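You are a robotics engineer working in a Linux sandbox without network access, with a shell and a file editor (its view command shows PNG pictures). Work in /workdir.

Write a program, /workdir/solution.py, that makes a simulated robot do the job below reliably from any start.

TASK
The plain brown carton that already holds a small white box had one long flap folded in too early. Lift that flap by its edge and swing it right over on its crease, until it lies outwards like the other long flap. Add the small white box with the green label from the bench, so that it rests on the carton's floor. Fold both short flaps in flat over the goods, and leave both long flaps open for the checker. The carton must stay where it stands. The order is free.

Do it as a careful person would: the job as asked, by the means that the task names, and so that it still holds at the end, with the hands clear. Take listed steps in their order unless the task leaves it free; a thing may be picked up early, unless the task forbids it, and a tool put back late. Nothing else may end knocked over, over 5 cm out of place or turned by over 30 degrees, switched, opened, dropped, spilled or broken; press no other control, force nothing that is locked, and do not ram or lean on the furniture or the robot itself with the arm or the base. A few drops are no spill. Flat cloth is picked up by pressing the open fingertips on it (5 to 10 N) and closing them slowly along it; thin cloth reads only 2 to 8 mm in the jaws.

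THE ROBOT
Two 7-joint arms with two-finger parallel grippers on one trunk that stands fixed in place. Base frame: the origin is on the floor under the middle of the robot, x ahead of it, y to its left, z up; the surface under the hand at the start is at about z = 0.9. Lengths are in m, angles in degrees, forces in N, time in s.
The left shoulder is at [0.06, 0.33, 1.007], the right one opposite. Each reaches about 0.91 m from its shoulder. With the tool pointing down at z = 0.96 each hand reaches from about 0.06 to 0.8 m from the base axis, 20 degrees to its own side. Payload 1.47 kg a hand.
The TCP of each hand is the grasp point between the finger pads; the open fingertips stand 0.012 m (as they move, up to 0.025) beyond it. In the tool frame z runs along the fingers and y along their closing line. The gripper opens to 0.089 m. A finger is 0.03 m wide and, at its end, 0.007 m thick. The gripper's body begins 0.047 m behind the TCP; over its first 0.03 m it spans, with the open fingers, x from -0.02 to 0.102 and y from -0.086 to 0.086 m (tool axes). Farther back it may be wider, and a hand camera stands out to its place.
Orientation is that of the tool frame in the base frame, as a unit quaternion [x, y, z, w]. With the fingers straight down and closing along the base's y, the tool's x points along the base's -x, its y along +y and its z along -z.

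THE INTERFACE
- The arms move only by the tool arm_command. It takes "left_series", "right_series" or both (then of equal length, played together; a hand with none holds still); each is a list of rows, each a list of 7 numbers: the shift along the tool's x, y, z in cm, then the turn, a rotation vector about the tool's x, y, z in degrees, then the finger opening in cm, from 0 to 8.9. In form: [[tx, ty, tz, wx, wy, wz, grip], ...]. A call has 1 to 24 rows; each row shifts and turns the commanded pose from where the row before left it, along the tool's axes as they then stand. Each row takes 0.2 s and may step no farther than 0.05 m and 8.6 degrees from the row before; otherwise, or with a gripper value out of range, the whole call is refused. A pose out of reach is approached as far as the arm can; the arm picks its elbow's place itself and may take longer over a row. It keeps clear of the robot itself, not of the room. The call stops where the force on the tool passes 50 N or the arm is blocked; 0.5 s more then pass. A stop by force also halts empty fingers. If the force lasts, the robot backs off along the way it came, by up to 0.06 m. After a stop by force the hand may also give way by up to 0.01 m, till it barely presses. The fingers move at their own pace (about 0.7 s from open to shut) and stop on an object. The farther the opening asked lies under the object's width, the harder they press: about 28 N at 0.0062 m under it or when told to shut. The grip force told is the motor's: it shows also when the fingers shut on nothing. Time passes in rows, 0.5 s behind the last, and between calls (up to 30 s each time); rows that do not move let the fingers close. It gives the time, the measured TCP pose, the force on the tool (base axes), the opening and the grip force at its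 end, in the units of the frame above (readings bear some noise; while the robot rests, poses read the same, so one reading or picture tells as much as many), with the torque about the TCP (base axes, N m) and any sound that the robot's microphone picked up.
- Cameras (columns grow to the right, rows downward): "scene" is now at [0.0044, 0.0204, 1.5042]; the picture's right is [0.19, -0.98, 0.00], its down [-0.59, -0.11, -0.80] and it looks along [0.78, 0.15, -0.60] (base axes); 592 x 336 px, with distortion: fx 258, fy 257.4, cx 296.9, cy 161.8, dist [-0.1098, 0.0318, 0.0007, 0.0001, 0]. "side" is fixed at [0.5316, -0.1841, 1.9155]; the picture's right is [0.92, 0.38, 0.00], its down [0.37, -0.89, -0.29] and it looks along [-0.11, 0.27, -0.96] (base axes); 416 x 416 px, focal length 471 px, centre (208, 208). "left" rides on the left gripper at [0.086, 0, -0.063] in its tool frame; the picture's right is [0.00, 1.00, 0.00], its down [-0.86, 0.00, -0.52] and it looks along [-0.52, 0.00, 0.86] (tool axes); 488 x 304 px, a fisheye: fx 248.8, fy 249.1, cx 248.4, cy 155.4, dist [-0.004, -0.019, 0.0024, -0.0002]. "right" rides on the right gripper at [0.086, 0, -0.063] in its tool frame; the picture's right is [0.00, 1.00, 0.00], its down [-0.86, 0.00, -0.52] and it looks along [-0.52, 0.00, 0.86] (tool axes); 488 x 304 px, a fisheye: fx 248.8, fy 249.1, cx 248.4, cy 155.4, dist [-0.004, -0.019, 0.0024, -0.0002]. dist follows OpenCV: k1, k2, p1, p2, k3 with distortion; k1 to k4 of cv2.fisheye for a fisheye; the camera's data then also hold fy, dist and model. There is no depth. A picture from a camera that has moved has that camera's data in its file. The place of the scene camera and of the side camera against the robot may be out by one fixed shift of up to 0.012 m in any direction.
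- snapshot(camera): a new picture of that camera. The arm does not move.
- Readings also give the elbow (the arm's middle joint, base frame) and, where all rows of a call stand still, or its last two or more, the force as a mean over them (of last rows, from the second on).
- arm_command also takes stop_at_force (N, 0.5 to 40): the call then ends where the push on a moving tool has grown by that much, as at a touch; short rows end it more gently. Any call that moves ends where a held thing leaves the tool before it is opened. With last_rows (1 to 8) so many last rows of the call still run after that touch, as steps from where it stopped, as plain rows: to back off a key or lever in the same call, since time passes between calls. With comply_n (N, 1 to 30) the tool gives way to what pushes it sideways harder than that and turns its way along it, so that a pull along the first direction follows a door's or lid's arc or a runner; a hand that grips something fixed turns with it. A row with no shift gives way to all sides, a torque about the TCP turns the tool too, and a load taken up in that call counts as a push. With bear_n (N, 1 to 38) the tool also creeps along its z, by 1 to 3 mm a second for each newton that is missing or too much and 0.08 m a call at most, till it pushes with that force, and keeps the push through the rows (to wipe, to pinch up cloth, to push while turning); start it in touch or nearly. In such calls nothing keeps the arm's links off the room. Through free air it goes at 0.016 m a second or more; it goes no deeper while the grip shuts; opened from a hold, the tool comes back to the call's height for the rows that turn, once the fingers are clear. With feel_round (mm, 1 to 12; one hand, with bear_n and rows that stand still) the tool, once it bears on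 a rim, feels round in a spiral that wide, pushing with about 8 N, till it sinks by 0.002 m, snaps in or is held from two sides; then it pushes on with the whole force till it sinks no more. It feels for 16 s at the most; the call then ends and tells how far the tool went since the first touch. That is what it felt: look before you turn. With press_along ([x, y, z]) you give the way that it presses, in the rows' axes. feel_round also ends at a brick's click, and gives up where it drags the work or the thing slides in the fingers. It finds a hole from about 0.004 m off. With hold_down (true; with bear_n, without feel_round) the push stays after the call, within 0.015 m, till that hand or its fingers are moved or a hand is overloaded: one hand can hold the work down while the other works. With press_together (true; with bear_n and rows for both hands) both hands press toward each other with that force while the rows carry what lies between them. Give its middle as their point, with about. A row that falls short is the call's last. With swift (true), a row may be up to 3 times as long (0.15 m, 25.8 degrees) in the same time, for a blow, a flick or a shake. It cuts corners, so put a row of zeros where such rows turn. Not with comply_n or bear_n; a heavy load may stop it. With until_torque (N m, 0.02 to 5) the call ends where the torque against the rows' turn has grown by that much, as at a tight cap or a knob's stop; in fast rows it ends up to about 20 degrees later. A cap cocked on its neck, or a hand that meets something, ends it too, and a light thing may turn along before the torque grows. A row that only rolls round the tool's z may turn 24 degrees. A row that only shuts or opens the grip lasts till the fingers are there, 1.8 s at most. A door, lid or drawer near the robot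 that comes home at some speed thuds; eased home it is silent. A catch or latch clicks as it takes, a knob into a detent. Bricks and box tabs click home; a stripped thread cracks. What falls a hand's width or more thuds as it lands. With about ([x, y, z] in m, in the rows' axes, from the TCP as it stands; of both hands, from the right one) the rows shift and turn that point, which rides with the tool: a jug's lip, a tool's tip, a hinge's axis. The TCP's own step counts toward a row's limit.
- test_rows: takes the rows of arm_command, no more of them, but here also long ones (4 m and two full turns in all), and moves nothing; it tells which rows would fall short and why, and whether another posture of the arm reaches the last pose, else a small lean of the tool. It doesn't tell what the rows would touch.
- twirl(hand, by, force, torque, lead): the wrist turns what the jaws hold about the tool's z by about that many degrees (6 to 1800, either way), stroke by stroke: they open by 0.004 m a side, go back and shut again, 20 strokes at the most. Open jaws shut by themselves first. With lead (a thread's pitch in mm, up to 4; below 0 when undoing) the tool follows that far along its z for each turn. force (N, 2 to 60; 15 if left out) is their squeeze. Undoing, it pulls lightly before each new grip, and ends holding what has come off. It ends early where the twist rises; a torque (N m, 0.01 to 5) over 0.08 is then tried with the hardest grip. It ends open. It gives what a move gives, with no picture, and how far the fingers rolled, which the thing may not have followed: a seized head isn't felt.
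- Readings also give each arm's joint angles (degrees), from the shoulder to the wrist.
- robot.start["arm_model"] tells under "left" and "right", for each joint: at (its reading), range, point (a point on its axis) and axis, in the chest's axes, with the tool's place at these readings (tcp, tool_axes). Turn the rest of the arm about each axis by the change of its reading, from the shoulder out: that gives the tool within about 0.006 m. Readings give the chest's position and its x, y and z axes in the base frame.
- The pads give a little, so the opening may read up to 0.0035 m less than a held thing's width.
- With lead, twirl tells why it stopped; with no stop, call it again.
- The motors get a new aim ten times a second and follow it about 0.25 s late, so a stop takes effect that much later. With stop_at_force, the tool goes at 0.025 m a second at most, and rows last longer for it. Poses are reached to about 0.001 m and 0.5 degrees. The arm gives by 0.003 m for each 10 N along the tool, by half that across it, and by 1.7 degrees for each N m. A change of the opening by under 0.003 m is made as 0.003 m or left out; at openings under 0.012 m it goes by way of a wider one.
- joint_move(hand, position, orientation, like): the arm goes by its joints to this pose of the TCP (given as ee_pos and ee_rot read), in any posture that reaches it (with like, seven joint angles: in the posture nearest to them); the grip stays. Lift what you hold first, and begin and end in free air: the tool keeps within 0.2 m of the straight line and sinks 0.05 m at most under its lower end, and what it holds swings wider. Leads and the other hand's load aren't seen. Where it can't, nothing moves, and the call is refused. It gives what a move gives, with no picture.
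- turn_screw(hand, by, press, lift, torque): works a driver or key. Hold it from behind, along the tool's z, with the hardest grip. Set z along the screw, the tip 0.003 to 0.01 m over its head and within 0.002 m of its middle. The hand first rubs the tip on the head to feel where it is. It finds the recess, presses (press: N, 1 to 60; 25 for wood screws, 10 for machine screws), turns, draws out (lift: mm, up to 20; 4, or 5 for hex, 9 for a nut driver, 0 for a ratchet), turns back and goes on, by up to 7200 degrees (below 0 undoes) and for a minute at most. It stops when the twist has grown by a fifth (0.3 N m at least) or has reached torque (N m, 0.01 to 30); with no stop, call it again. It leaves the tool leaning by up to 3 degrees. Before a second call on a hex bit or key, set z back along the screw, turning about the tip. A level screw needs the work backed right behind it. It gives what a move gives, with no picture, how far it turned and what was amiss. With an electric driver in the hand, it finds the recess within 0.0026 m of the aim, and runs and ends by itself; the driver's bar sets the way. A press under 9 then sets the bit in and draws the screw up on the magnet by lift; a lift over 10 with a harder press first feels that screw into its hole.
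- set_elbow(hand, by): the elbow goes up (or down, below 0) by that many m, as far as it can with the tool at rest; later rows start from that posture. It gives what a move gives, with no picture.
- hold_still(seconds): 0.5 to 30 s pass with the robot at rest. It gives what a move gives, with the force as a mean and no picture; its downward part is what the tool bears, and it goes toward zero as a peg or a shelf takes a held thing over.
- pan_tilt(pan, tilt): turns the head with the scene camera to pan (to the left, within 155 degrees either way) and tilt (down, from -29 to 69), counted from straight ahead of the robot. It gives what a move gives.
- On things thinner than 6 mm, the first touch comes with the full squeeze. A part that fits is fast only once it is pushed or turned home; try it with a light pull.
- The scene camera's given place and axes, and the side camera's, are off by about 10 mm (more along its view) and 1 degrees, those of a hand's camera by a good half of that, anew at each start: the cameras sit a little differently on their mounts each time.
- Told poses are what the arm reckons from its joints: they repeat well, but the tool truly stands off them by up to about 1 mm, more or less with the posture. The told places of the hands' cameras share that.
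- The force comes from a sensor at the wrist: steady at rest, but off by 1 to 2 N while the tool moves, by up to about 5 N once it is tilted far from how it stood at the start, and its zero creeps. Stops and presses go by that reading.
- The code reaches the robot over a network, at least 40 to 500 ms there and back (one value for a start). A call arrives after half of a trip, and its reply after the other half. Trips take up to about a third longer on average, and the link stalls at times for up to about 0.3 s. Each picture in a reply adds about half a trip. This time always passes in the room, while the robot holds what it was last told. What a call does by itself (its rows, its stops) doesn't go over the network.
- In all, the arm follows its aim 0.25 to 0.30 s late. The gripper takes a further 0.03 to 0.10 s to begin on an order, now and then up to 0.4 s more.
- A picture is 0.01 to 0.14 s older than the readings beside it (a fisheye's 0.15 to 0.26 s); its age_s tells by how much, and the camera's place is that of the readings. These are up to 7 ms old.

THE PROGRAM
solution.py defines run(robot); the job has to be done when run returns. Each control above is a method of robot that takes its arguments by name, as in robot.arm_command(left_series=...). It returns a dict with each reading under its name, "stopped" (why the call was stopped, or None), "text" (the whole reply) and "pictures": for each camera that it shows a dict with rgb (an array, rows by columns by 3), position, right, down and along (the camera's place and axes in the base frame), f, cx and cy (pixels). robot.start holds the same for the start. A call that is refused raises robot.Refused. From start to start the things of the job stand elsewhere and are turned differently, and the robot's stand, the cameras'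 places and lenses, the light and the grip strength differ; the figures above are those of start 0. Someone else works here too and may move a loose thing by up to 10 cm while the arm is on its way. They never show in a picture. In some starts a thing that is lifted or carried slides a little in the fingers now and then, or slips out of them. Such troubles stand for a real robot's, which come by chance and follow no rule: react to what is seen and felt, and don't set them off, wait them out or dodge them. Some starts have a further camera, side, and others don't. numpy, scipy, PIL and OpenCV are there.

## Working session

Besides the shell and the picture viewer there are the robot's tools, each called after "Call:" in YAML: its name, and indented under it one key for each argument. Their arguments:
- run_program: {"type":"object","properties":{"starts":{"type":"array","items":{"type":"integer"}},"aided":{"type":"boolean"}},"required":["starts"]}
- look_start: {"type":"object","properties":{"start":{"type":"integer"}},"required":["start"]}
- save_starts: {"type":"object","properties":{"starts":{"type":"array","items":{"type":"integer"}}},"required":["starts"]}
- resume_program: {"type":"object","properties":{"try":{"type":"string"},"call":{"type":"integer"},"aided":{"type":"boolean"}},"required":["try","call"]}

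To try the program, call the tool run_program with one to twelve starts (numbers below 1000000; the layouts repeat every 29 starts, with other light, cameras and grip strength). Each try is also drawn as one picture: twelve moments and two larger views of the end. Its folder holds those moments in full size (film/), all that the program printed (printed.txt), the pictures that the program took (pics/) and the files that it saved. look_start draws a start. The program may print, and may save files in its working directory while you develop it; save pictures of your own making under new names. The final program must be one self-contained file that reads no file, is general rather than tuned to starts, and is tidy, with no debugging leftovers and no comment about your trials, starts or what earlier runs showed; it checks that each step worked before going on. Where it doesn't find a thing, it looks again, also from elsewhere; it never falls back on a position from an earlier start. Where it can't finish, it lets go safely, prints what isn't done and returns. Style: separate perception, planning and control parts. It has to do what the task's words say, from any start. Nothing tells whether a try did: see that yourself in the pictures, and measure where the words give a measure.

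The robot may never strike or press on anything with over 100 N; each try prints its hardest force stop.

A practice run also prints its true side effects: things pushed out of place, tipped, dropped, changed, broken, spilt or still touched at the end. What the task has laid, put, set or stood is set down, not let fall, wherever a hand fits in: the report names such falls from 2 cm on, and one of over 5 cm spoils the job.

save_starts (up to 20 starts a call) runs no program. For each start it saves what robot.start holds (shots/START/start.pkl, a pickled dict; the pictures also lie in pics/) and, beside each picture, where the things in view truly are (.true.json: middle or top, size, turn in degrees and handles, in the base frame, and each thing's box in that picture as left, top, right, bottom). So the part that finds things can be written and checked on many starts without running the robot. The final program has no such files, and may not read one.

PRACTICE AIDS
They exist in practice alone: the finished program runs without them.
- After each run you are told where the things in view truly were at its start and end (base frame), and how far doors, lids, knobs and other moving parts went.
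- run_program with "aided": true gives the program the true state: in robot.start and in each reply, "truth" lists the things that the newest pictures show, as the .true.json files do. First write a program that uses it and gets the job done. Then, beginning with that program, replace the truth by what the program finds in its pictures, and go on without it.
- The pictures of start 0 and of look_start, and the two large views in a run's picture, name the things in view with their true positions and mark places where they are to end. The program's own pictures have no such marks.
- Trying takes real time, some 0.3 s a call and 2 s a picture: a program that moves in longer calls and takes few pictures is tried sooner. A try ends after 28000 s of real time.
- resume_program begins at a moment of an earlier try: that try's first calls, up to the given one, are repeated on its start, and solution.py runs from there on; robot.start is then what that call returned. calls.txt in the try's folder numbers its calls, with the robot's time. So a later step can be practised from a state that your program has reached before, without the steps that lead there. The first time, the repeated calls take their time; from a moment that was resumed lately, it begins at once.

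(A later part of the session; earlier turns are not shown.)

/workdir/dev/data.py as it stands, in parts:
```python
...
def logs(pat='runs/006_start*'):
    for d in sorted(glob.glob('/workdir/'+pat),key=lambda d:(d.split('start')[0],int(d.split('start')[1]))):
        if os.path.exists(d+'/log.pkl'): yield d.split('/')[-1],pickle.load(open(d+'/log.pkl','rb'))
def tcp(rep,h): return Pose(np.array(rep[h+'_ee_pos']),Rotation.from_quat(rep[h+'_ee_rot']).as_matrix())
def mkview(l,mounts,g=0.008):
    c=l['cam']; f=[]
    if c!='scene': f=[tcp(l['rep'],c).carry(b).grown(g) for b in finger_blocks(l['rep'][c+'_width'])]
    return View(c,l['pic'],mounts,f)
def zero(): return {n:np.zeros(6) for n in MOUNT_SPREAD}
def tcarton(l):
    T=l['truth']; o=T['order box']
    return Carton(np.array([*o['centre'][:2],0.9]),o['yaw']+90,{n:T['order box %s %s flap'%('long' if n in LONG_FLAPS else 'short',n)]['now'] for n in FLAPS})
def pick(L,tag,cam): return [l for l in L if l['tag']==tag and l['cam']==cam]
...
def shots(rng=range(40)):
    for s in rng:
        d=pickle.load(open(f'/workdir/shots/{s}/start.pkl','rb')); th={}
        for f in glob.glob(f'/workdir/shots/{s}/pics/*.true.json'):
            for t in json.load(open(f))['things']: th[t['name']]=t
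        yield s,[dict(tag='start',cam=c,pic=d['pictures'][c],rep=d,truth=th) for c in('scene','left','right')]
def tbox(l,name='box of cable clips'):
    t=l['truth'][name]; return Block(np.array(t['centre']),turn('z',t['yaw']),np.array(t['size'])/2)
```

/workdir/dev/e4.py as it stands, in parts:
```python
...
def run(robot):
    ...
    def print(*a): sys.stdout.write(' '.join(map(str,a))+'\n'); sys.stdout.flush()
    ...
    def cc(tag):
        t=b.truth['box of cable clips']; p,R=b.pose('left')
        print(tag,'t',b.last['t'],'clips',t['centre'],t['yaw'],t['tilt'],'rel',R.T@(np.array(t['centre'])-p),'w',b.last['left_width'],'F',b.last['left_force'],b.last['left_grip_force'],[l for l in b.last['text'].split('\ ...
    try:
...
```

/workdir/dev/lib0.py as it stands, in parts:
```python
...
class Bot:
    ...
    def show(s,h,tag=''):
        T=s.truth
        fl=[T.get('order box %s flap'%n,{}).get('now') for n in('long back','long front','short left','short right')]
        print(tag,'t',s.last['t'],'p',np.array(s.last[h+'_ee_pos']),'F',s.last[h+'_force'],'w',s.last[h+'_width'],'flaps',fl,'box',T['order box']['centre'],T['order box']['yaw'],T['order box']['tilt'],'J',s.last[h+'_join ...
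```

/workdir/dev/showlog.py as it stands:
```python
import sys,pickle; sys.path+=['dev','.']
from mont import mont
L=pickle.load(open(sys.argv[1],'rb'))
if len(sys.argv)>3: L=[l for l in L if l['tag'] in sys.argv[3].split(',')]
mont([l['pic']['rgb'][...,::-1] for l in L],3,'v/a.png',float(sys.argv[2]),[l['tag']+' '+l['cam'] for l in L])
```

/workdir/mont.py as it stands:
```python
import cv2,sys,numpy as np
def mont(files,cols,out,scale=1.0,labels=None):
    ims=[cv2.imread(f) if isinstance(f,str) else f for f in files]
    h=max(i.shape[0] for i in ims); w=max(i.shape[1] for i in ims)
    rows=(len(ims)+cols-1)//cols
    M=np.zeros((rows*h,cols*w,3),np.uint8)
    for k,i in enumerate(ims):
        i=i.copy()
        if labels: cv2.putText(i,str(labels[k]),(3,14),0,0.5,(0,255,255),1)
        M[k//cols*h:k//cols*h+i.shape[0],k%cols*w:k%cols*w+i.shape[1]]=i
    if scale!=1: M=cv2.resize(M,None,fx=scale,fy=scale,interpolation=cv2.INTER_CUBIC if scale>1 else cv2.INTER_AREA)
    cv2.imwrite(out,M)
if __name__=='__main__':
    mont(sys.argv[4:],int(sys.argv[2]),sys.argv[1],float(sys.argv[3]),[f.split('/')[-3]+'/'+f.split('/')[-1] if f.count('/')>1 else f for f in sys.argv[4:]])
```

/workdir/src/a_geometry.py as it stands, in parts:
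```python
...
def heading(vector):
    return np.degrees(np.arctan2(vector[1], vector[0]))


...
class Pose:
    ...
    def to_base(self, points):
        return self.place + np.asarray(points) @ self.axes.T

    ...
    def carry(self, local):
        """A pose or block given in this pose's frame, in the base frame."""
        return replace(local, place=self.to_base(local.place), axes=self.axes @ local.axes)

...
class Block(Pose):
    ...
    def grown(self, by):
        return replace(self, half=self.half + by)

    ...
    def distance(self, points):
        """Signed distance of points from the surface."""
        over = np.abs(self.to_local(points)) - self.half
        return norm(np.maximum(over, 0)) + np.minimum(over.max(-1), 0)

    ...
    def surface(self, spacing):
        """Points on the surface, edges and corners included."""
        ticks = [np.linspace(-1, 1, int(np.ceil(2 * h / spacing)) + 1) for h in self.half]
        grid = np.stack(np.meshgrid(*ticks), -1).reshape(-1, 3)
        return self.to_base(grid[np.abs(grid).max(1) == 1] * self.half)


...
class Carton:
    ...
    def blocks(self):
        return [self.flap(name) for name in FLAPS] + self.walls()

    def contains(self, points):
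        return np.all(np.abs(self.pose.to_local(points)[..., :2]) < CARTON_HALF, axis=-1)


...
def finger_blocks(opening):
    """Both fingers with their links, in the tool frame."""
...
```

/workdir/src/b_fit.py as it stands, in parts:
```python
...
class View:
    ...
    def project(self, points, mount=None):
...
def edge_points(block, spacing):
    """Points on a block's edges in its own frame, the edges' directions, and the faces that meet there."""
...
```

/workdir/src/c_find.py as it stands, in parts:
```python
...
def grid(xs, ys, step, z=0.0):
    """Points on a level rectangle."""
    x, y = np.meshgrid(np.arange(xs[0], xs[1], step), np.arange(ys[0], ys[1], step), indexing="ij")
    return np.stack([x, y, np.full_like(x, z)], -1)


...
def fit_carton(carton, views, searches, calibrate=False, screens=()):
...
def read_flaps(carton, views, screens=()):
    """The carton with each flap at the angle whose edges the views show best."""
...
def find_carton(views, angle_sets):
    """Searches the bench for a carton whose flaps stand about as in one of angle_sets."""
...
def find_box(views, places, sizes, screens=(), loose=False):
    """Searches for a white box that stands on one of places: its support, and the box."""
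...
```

```bash
cd /workdir; python3 dev/showlog.py runs/006_start10/log.pkl 0.8 survey,calib,seek,hover,down,lifted,over,placed
```

```text
(no output)
```

View /workdir/v/a.png

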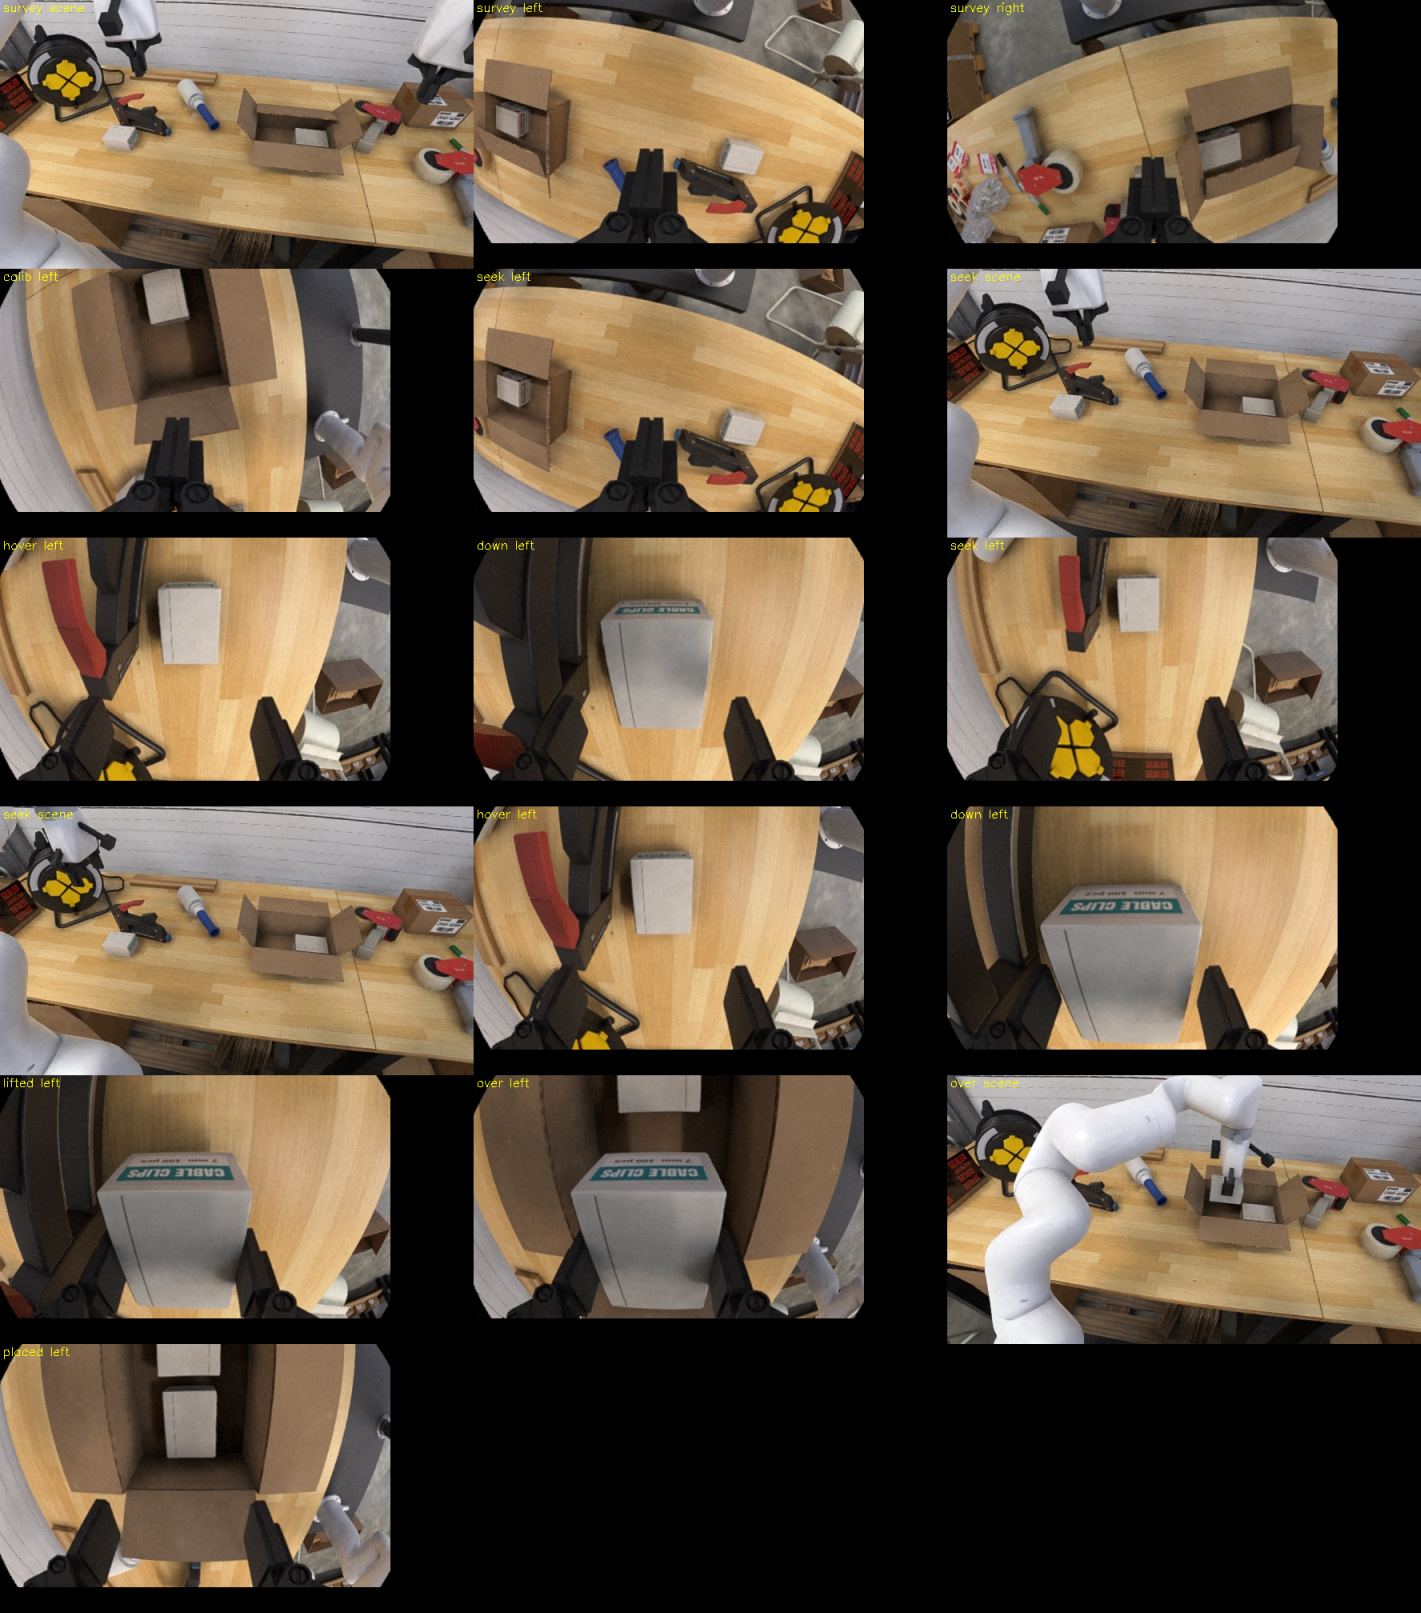

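```bash
cd /workdir; cat > dev/t7.py <<'E'
from data import *
SETS=[dict(front=180,back=20,left=125,right=125),dict(front=20,back=180,left=125,right=125)]
import pickle
out={}
for name,L in logs():
    m=zero(); V=[mkview(l,m) for l in L if l['tag']=='survey']; T=tcarton(L[0]); t=time.time()
    sup,c=find_carton(V,SETS)
    V+=[mkview(l,m) for l in L if l['tag']=='flip']
    c=fit_carton(c,V,WIDE_SEARCH,True)
    V2=[mkview(l,m) for l in L if l['tag'] in('opened',)]
    c2=read_flaps(c,V2); c2=fit_carton(c2,V2,NEAR_SEARCH); T2=tcarton(pick(L,'opened','right')[0])
    print(name,'carton',((c.place-T.place)*1000)[:2].round(1),'%.1f'%c.yaw,{k:round(v-T.angles[k],1) for k,v in c.angles.items()},{k:round(v-T2.angles[k],1) for k,v in c2.angles.items()})
    t=time.time()
    P=grid((0.15,0.8),(-0.6,0.7),0.01,0.9).reshape(-1,3); P=P[~c.contains(P)]
    bs,b=find_box(V[:3],P,BOX_STANCES,c.blocks()); B=tbox(L[1])
    def err(b,B): return '%s %.1f'%(((b.place-B.place)*1000).round(1),(heading(b.axes[:,0])-heading(B.axes[:,0])+90)%180-90)
    print('   survey %.2f'%bs,err(b,B),'%.1fs'%(time.time()-t))
    for l in L:
        if l['tag'] in('hover','down'):
            v=mkview(l,m); B=tbox(l); t=time.time()
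            P=grid((-0.12,0.12),(-0.12,0.12),0.008,0.9).reshape(-1,3)+[*tcp(l['rep'],'left').place[:2],0]
            bs,b=find_box([v],P,[BOX_SIZE],c2.blocks())
            print('   ',l['tag'],'%.2f'%bs,err(b,B) if b else None,'%.1fs'%(time.time()-t),B.place.round(3))
    out[name]=(m,c,c2)
pickle.dump({k:(m,(c.place,c.yaw,c.angles),(c2.place,c2.yaw,c2.angles)) for k,(m,c,c2) in out.items()},open('dev/cal.pkl','wb'))
E
python3 dev/t7.py
```

```text
006_start1 carton [-1.7  1.3] 0.6 {'front': np.float64(-0.1), 'back': np.float64(-0.4), 'left': np.float64(0.6), 'right': np.float64(-1.4)} {'front': np.float64(0.8), 'back': np.float64(0.4), 'left': np.float64(0.7), 'right': np.float64(-1.5)}
   survey 0.83 [-3.1 -2.4 -0. ] 0.5 1.8s
    hover 0.80 [-1.7 -1.9 -0. ] -0.6 0.2s [0.335 0.129 0.925]
    down 0.74 [-6.5  5.8  0. ] -89.7 0.2s [0.335 0.129 0.925]
006_start2 carton [-0.4 -0.3] 0.6 {'front': np.float64(1.0), 'back': np.float64(-0.4), 'left': np.float64(0.1), 'right': np.float64(-0.2)} {'front': np.float64(0.6), 'back': np.float64(0.0), 'left': np.float64(-0.1), 'right': np.float64(0.5)}
   survey 0.84 [-3.4 -0.2 -0. ] -1.3 1.5s
    hover 0.92 [-4.2 -1.2 -0. ] -0.0 0.1s [0.489 0.336 0.925]
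    down 0.78 [ 5.2  3.6 -0. ] -0.5 0.1s [0.489 0.336 0.925]
006_start3 carton [-0.8 -0.3] 0.0 {'front': np.float64(-0.1), 'back': np.float64(-0.2), 'left': np.float64(0.0), 'right': np.float64(-0.5)} {'front': np.float64(-0.9), 'back': np.float64(-1.1), 'left': np.float64(-0.2), 'right': np.float64(0.0)}
   survey 0.87 [-1.  -1.7 -0. ] -0.2 1.3s
    hover 0.98 [-0.3 -1.  -0. ] 0.5 0.1s [0.285 0.066 0.925]
    down 0.86 [  8.4 -14.1  -0. ] 89.9 0.1s [0.327 0.132 0.925]
    hover 0.94 [-0.2  0.2 -0. ] 0.1 0.1s [0.327 0.132 0.925]
    down 0.65 [ 3.3 10.2  0. ] -0.4 0.2s [0.327 0.132 0.925]
006_start4 carton [-0.7  0.5] 0.4 {'front': np.float64(0.1), 'back': np.float64(-0.5), 'left': np.float64(0.9), 'right': np.float64(-0.9)} {'front': np.float64(-0.2), 'back': np.float64(0.2), 'left': np.float64(0.8), 'right': np.float64(-0.3)}
   survey 0.87 [-3.8  1.4 -0. ] -0.7 1.3s
    hover 0.94 [-2.5 -4.5 -0. ] 0.1 0.1s [0.411 0.278 0.925]
    down 0.11 [-75.1 -91.7   0. ] -13.3 0.1s [0.352 0.273 0.925]
    hover 0.95 [-2.6 -4.5 -0. ] 0.9 0.2s [0.352 0.273 0.925]
    down 0.63 [-8.5  3.3  0. ] 1.5 0.2s [0.352 0.273 0.925]
006_start5 carton [0.1 0.6] 0.2 {'front': np.float64(0.3), 'back': np.float64(-0.1), 'left': np.float64(-0.5), 'right': np.float64(-0.6)} {'front': np.float64(-0.7), 'back': np.float64(-1.5), 'left': np.float64(-1.0), 'right': np.float64(-0.2)}
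   survey 0.84 [-0.1 -1.1 -0. ] 0.7 1.3s
    hover 0.95 [ 1.   0.2 -0. ] 0.4 0.1s [0.334 0.061 0.925]
    down 0.70 [ 4.9  8.4 -0. ] 0.1 0.1s [0.334 0.061 0.925]
    hover 0.90 [ 0.1 -0.3 -0. ] 0.4 0.1s [0.334 0.061 0.925]
    down 0.94 [ 1.5  1.9 -0. ] 0.3 0.1s [0.334 0.061 0.925]
    hover 0.93 [ 1.   0.2 -0. ] 0.5 0.1s [0.334 0.061 0.925]
    down 0.71 [ 4.9  8.7 -0. ] 0.1 0.1s [0.334 0.061 0.925]
006_start6 carton [-0.7  1.1] 0.2 {'front': np.float64(1.1), 'back': np.float64(-0.5), 'left': np.float64(-0.4), 'right': np.float64(-0.1)} {'front': np.float64(9.2), 'back': np.float64(0.1), 'left': np.float64(-0.3), 'right': np.float64(-0.4)}
   survey 0.85 [-1.5  0.3 -0. ] -1.1 1.3s
    hover 0.89 [ 0.5 -1.3 -0. ] -0.0 0.1s [0.464 0.347 0.925]
    down 0.98 [-0.   0.2  0. ] -0.3 0.1s [0.464 0.347 0.925]
006_start7 carton [-0.1 -0.7] -0.1 {'front': np.float64(0.8), 'back': np.float64(-0.5), 'left': np.float64(0.2), 'right': np.float64(-0.3)} {'front': np.float64(0.6), 'back': np.float64(-0.3), 'left': np.float64(-0.1), 'right': np.float64(0.1)}
   survey 0.84 [ 1.9  0.4 -0. ] -0.2 1.6s
    hover 0.96 [ 1.7  1.4 -0. ] -0.7 0.2s [0.465 0.153 0.925]
    down 0.95 [2.2 0.9 0.1] -0.1 0.2s [0.465 0.153 0.925]
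006_start9 carton [ 0.4 -0.5] -0.1 {'front': np.float64(1.9), 'back': np.float64(-1.0), 'left': np.float64(0.0), 'right': np.float64(-2.6)} {'front': np.float64(0.6), 'back': np.float64(-1.4), 'left': np.float64(-0.2), 'right': np.float64(-1.5)}
   survey 0.79 [ 1.  -0.7 -0. ] 3.5 1.7s
    hover 0.96 [ 3.3  2.4 -0. ] -0.4 0.2s [0.458 0.12  0.925]
    down 0.92 [ 5.   2.8 -0. ] -0.4 0.2s [0.458 0.12  0.925]
    hover 0.82 [ 4.3  2.4 -0. ] -0.5 0.2s [0.458 0.12  0.925]
    down 0.71 [12.4  3.2 -0. ] -0.2 0.2s [0.458 0.12  0.925]
    hover 0.84 [ 3.7  2.2 -0. ] -0.3 0.2s [0.458 0.12  0.925]
    down 0.69 [12.5  3.  -0. ] 0.0 0.2s [0.458 0.12  0.925]
006_start10 carton [-0.4  1.1] 0.4 {'front': np.float64(0.4), 'back': np.float64(-0.2), 'left': np.float64(-0.7), 'right': np.float64(-0.5)} {'front': np.float64(-0.9), 'back': np.float64(-0.7), 'left': np.float64(0.0), 'right': np.float64(-0.0)}
   survey 0.92 [-2.5  0.9 -0. ] 1.4 1.7s
    hover 0.91 [-1.1 -3.3 -0. ] 0.8 0.2s [0.47  0.481 0.925]
    down 0.92 [-0.4 -2.8 -0. ] 0.9 0.2s [0.47  0.481 0.925]
    hover 0.94 [-1.2 -3.  -0. ] 1.1 0.2s [0.47  0.481 0.925]
    down 0.78 [-0.2  6.3 -0. ] 0.3 0.2s [0.47  0.481 0.925]
006_start15 carton [-0.  -0.8] -0.1 {'front': np.float64(0.6), 'back': np.float64(-0.4), 'left': np.float64(0.8), 'right': np.float64(-0.5)} {'front': np.float64(0.0), 'back': np.float64(0.1), 'left': np.float64(0.1), 'right': np.float64(-0.4)}
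   survey 0.80 [-0.3 -1.3 -0. ] 2.1 2.4s
    hover 0.91 [-6.4 -3.4  0. ] 0.4 0.2s [0.377 0.073 0.925]
    down 0.85 [-5.8 -2.5  0. ] -0.1 0.2s [0.377 0.073 0.925]
006_start22 carton [-1.8 -4.6] -0.3 {'front': np.float64(0.2), 'back': np.float64(-0.5), 'left': np.float64(0.5), 'right': np.float64(0.3)} {'front': np.float64(1.9), 'back': np.float64(1.6), 'left': np.float64(1.0), 'right': np.float64(2.3)}
   survey 0.90 [-0.2 -3.5 -0. ] -1.2 2.6s
    hover 0.86 [ 3.6  0.6 -0. ] -0.6 0.2s [0.499 0.203 0.925]
    down 0.79 [ 2.3 10.2 -0. ] 89.3 0.2s [0.499 0.203 0.925]
006_start27 carton [-0.1 -0.9] -0.1 {'front': np.float64(1.3), 'back': np.float64(-0.5), 'left': np.float64(0.4), 'right': np.float64(-0.7)} {'front': np.float64(0.1), 'back': np.float64(-1.1), 'left': np.float64(0.3), 'right': np.float64(0.1)}
   survey 0.85 [ 1.4  1.5 -0. ] 2.2 1.6s
    hover 0.90 [-4.7 -0.7 -0. ] -0.5 0.1s [0.517 0.213 0.925]
    down 0.88 [-5.6  0.4  0. ] -0.3 0.1s [0.517 0.213 0.925]
```

```bash
cd /workdir; cat > dev/t8.py <<'E'
from data import *
ims=[];lab=[]
def mk(v):
    im=v.picture['rgb'][...,::-1].copy().astype(float)
    c=v.colours
    o=im*0.35
    o[c['wood']>0]+= (0,70,110)
    o[c['white']>0]=(255,255,255)
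    o[c['green']>0]=(0,255,0)
    return np.clip(o,0,255).astype(np.uint8)
for name,L in logs():
    if name.split('start')[1] not in sys.argv[1].split(','): continue
    m=zero()
    for tag,cam in [x.split(':') for x in sys.argv[2].split(',')]:
        l=pick(L,tag,cam)[0]; v=mkview(l,m); ims+=[v.picture['rgb'][...,::-1],mk(v)]; lab+=[name+tag,'']
mont(ims,4,'v/a.png',0.8,lab)
E
python3 dev/t8.py 1,2,10 survey:scene,survey:left,hover:left,down:left
```

```text
(no output)
```

View /workdir/v/a.png

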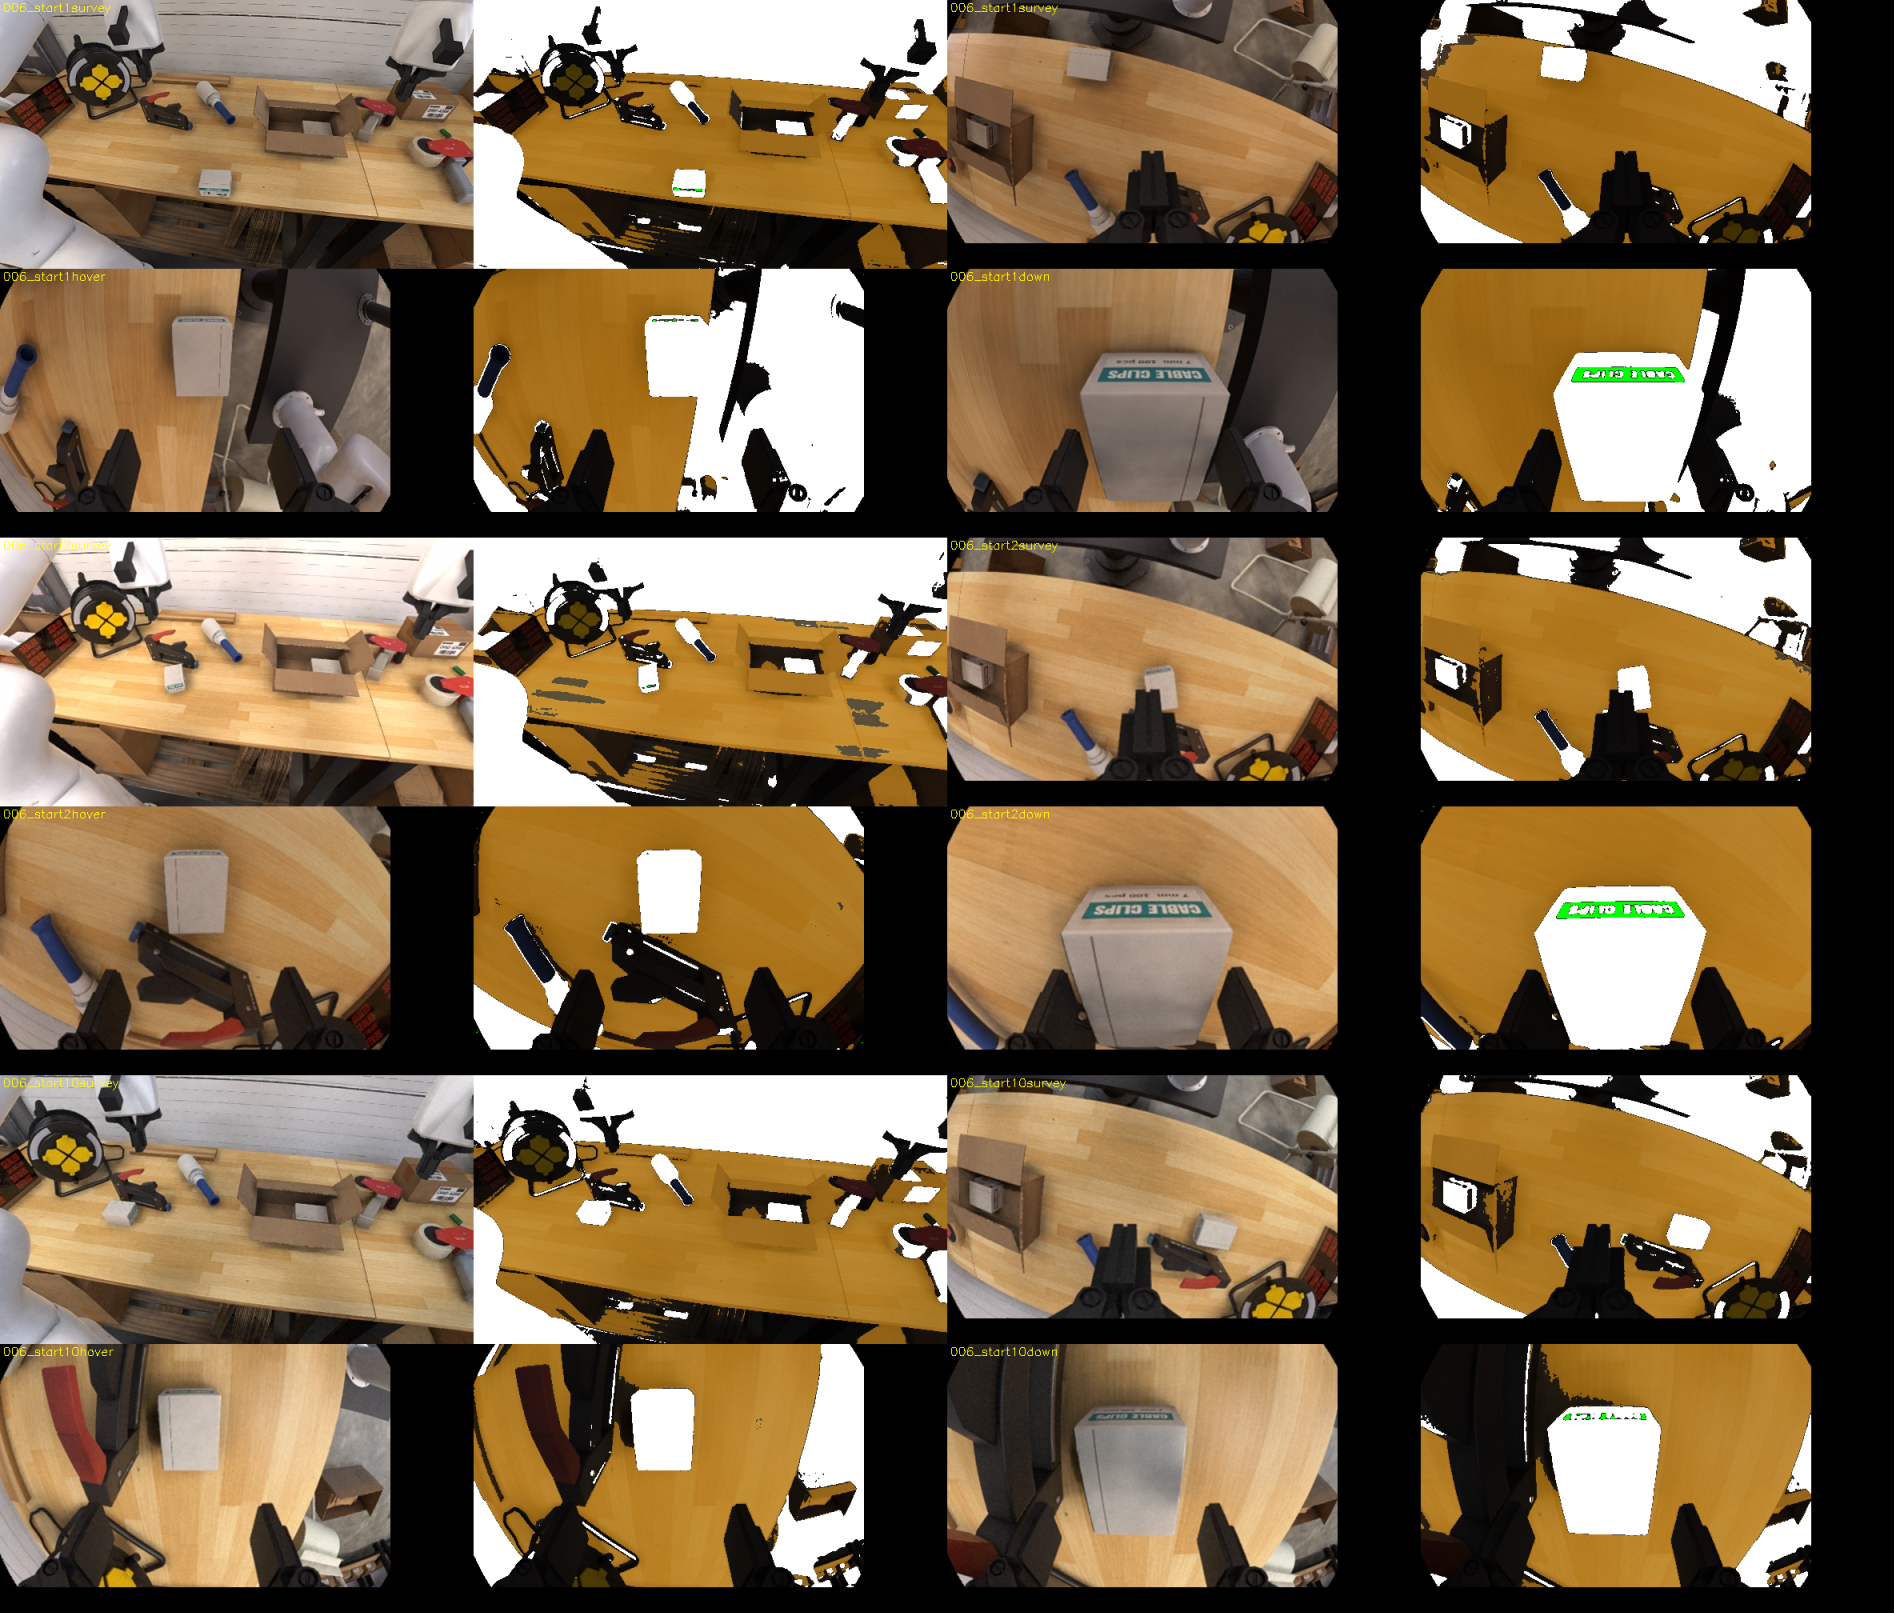

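```bash
cd /workdir; cat > dev/t9.py <<'E'
from data import *
for s,L in shots(range(29)):
    T=tcarton(L[0]); B=tbox(L[0]); d=L[0]['rep']
    rel=[]
    for h,sy in(('left',1),('right',-1)):
        p=tcp(d,h); az=heading(p.place-[0.06,0.33*sy,0]); rel.append((p.place.round(2).tolist(),round((heading(-p.axes[:,0])-az)%360),d[h+'_joint angles'][6]))
    print(s,T.place[:2].round(2),'box',(B.place-T.place)[:2].round(3),round(heading(B.axes[:,0])%180),'gap %.3f'%min(b.distance(B.surface(0.005)*[1,1,0]+[0,0,z]).min() for b in T.blocks() for z in(0.95,1.008,1.07)),rel,d['chest position'],d['head pan, tilt'])
for o in (0,0.065,0.089):
    P=np.vstack([b.surface(0.001) for b in finger_blocks(o)+HAND_BODY[:1]])
    print(o,[(z,round(P[np.abs(P[:,2]-z)<0.001][:,1].max(),4)) for z in(0.012,0.007,-0.005,-0.015,-0.025,-0.04,-0.056,-0.067,-0.085) ])
ims=[]
for name,L in logs('runs/006_start10'):
    m=pickle.load(open('dev/cal.pkl','rb'))[name][0]
    for tag,cam in(('survey','left'),('hover','left'),('lifted','left'),('over','scene')):
        l=pick(L,tag,cam)[0]; v=mkview(l,m); k=2
        im=cv2.resize(v.picture['rgb'][...,::-1],None,fx=k,fy=k,interpolation=cv2.INTER_CUBIC)
        for b in finger_blocks(l['rep']['left_width'])+(HAND_BODY if cam=='scene' else []):
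            b=tcp(l['rep'],'left').carry(b); loc,_,_=edge_points(b.grown(0.0011),0.002)
            for p in v.project(b.to_base(loc)): cv2.circle(im,tuple(int((x+.5)*k) for x in p),0,(0,255,0),-1)
        ims.append(im)
mont(ims,2,'v/a.png',0.8)
E
python3 dev/t9.py
```

```text
0 [ 0.53 -0.08] box [-0.213  0.506] 129 gap 0.314 [([0.29, 0.13, 1.27], 40, -137.3), ([0.34, -0.2, 1.22], 335, -137.2)] [-0.0, -0.0002, 1.0071] [10.9, 37.2]
1 [ 0.58 -0.13] box [-0.245  0.259] 95 gap 0.108 [([0.39, 0.05, 1.25], 40, -139.6), ([0.32, -0.23, 1.29], 338, -138.9)] [0.0, 0.0, 1.0071] [-22.2, 50.0]
2 [ 0.58 -0.13] box [-0.091  0.466] 24 gap 0.255 [([0.3, 0.1, 1.27], 43, -137.1), ([0.32, -0.23, 1.21], 338, -136.9)] [-0.0, 0.0001, 1.0068] [-1.3, 46.3]
3 [ 0.53 -0.08] box [-0.245  0.146] 69 gap 0.053 [([0.37, 0.13, 1.22], 33, -145.1), ([0.27, -0.17, 1.29], 323, -137.3)] [0.0002, 0.0, 1.007] [8.8, 42.7]
4 [ 0.53 -0.18] box [-0.119  0.458] 133 gap 0.239 [([0.46, 0.03, 1.24], 37, -141.2), ([0.32, -0.23, 1.27], 339, -137.2)] [0.0, -0.0001, 1.007] [4.4, 41.9]
5 [ 0.53 -0.08] box [-0.196  0.141] 61 gap 0.007 [([0.31, 0.08, 1.27], 45, -134.3), ([0.32, -0.22, 1.26], 338, -137.5)] [0.0, 0.0002, 1.0069] [0.6, 47.7]
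6 [ 0.58 -0.13] box [-0.116  0.477] 159 gap 0.265 [([0.38, 0.08, 1.19], 37, -143.0), ([0.34, -0.2, 1.21], 334, -136.5)] [-0.0, 0.0001, 1.0071] [1.5, 35.8]
7 [ 0.53 -0.18] box [-0.065  0.333] 20 gap 0.122 [([0.46, 0.04, 1.26], 35, -143.0), ([0.33, -0.22, 1.29], 337, -142.6)] [-0.0, 0.0001, 1.0071] [4.6, 37.4]
8 [ 0.53 -0.13] box [-0.217  0.561] 129 gap 0.366 [([0.37, 0.13, 1.23], 33, -143.0), ([0.32, -0.22, 1.22], 338, -137.0)] [0.0001, 0.0, 1.0072] [10.3, 56.0]
9 [ 0.53 -0.08] box [-0.072  0.2  ] 3 gap 0.002 [([0.38, 0.09, 1.22], 37, -143.4), ([0.35, -0.17, 1.25], 331, -137.9)] [-0.0002, -0.0, 1.0071] [-17.2, 48.5]
10 [ 0.53 -0.08] box [-0.06   0.561] 91 gap 0.350 [([0.3, 0.1, 1.28], 43, -137.9), ([0.34, -0.2, 1.23], 335, -137.7)] [-0.0002, 0.0, 1.0069] [0.9, 52.4]
11 [ 0.53 -0.08] box [-0.218  0.35 ] 175 gap 0.177 [([0.36, 0.15, 1.23], 31, -141.1), ([0.43, -0.33, 1.23], 0, -146.8)] [-0.0001, 0.0, 1.0071] [19.4, 38.3]
12 [ 0.53 -0.13] box [-0.238  0.509] 109 gap 0.331 [([0.37, 0.12, 1.21], 33, -140.2), ([0.33, -0.33, 1.23], 360, 151.7)] [-0.0, -0.0001, 1.0072] [0.7, 50.1]
13 [ 0.58 -0.13] box [-0.158  0.228] 124 gap 0.051 [([0.38, 0.08, 1.23], 38, -142.5), ([0.28, -0.15, 1.31], 321, -138.5)] [-0.0001, 0.0, 1.0071] [2.0, 52.0]
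14 [ 0.53 -0.08] box [-0.228  0.471] 40 gap 0.300 [([0.37, 0.14, 1.22], 32, -138.8), ([0.28, -0.15, 1.31], 321, -138.8)] [-0.0002, 0.0001, 1.0071] [12.4, 56.2]
15 [ 0.58 -0.18] box [-0.203  0.253] 156 gap 0.087 [([0.31, 0.06, 1.25], 47, -134.5), ([0.31, -0.24, 1.28], 340, -136.9)] [-0.0001, 0.0001, 1.0069] [-20.1, 49.3]
16 [ 0.58 -0.13] box [-0.14   0.268] 155 gap 0.064 [([0.38, 0.07, 1.19], 38, -142.2), ([0.27, -0.17, 1.32], 323, -139.6)] [-0.0001, 0.0001, 1.0071] [-7.8, 40.6]
17 [ 0.53 -0.18] box [-0.094  0.556] 175 gap 0.354 [([0.38, 0.09, 1.19], 36, -143.2), ([0.31, -0.24, 1.28], 340, -136.7)] [0.0001, -0.0001, 1.0069] [-0.4, 52.8]
18 [ 0.53 -0.18] box [-0.123  0.218] 3 gap 0.022 [([0.31, 0.06, 1.25], 46, -134.6), ([0.29, -0.26, 1.24], 344, -134.4)] [-0.0, 0.0003, 1.007] [-25.5, 40.7]
19 [ 0.53 -0.13] box [-0.101  0.316] 168 gap 0.109 [([0.38, 0.09, 1.23], 37, -143.0), ([0.32, -0.23, 1.27], 339, -136.9)] [-0.0001, -0.0001, 1.007] [-17.1, 54.5]
20 [ 0.53 -0.08] box [-0.213  0.486] 76 gap 0.292 [([0.3, 0.11, 1.29], 43, -138.3), ([0.36, -0.16, 1.25], 330, -139.9)] [-0.0002, -0.0001, 1.0071] [14.7, 47.0]
21 [ 0.53 -0.08] box [-0.172  0.234] 15 gap 0.064 [([0.37, 0.12, 1.21], 34, -143.1), ([0.28, -0.15, 1.29], 322, -137.6)] [0.0002, -0.0, 1.0069] [-10.8, 52.4]
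22 [ 0.63 -0.03] box [-0.131  0.233] 76 gap 0.036 [([0.37, 0.13, 1.24], 33, -143.1), ([0.34, -0.18, 1.26], 333, -137.7)] [0.0001, 0.0001, 1.007] [-7.4, 37.1]
23 [ 0.53 -0.18] box [-0.146  0.288] 37 gap 0.106 [([0.32, 0.05, 1.26], 48, -133.1), ([0.31, -0.24, 1.3], 341, -138.4)] [-0.0001, 0.0001, 1.007] [-6.8, 52.4]
24 [ 0.53 -0.13] box [-0.227  0.259] 119 gap 0.109 [([0.52, 0.05, 1.19], 31, -143.5), ([0.31, -0.24, 1.26], 340, -136.5)] [-0.0001, -0.0, 1.0069] [-7.7, 54.8]
25 [ 0.58 -0.08] box [-0.167  0.444] 83 gap 0.238 [([0.36, 0.14, 1.19], 31, -141.4), ([0.34, -0.19, 1.25], 334, -136.7)] [0.0002, -0.0001, 1.0069] [-2.3, 45.4]
26 [ 0.53 -0.13] box [-0.152  0.565] 52 gap 0.352 [([0.32, 0.05, 1.23], 47, -134.1), ([0.33, -0.22, 1.23], 337, -137.3)] [-0.0, 0.0002, 1.0071] [8.6, 48.0]
27 [ 0.58 -0.13] box [-0.063  0.343] 152 gap 0.127 [([0.46, 0.06, 1.19], 34, -144.9), ([0.31, -0.23, 1.28], 339, -136.5)] [-0.0001, -0.0001, 1.0068] [-9.0, 38.6]
28 [ 0.58 -0.18] box [-0.103  0.478] 6 gap 0.280 [([0.53, 0.04, 1.19], 31, -143.1), ([0.3, -0.25, 1.25], 342, -135.9)] [0.0001, -0.0, 1.0069] [7.1, 33.6]
0 [(0.012, np.float64(0.007)), (0.007, np.float64(0.015)), (-0.005, np.float64(0.015)), (-0.015, np.float64(0.0303)), (-0.025, np.float64(0.0438)), (-0.04, np.float64(0.0618)), (-0.056, np.float64(0.0596)), (-0.067, np.float64(0.0582)), (-0.085, np.float64(0.0558))]
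0.065 [(0.012, np.float64(0.0395)), (0.007, np.float64(0.0395)), (-0.005, np.float64(0.0475)), (-0.015, np.float64(0.0588)), (-0.025, np.float64(0.0674)), (-0.04, np.float64(0.0799)), (-0.056, np.float64(0.0798)), (-0.067, np.float64(0.0826)), (-0.085, np.float64(0.0646))]
0.089 [(0.012, np.float64(0.0515)), (0.007, np.float64(0.0515)), (-0.005, np.float64(0.0595)), (-0.015, np.float64(0.0595)), (-0.025, np.float64(0.0728)), (-0.04, np.float64(0.0859)), (-0.056, np.float64(0.0932)), (-0.067, np.float64(0.0884)), (-0.085, np.float64(0.0758))]
```

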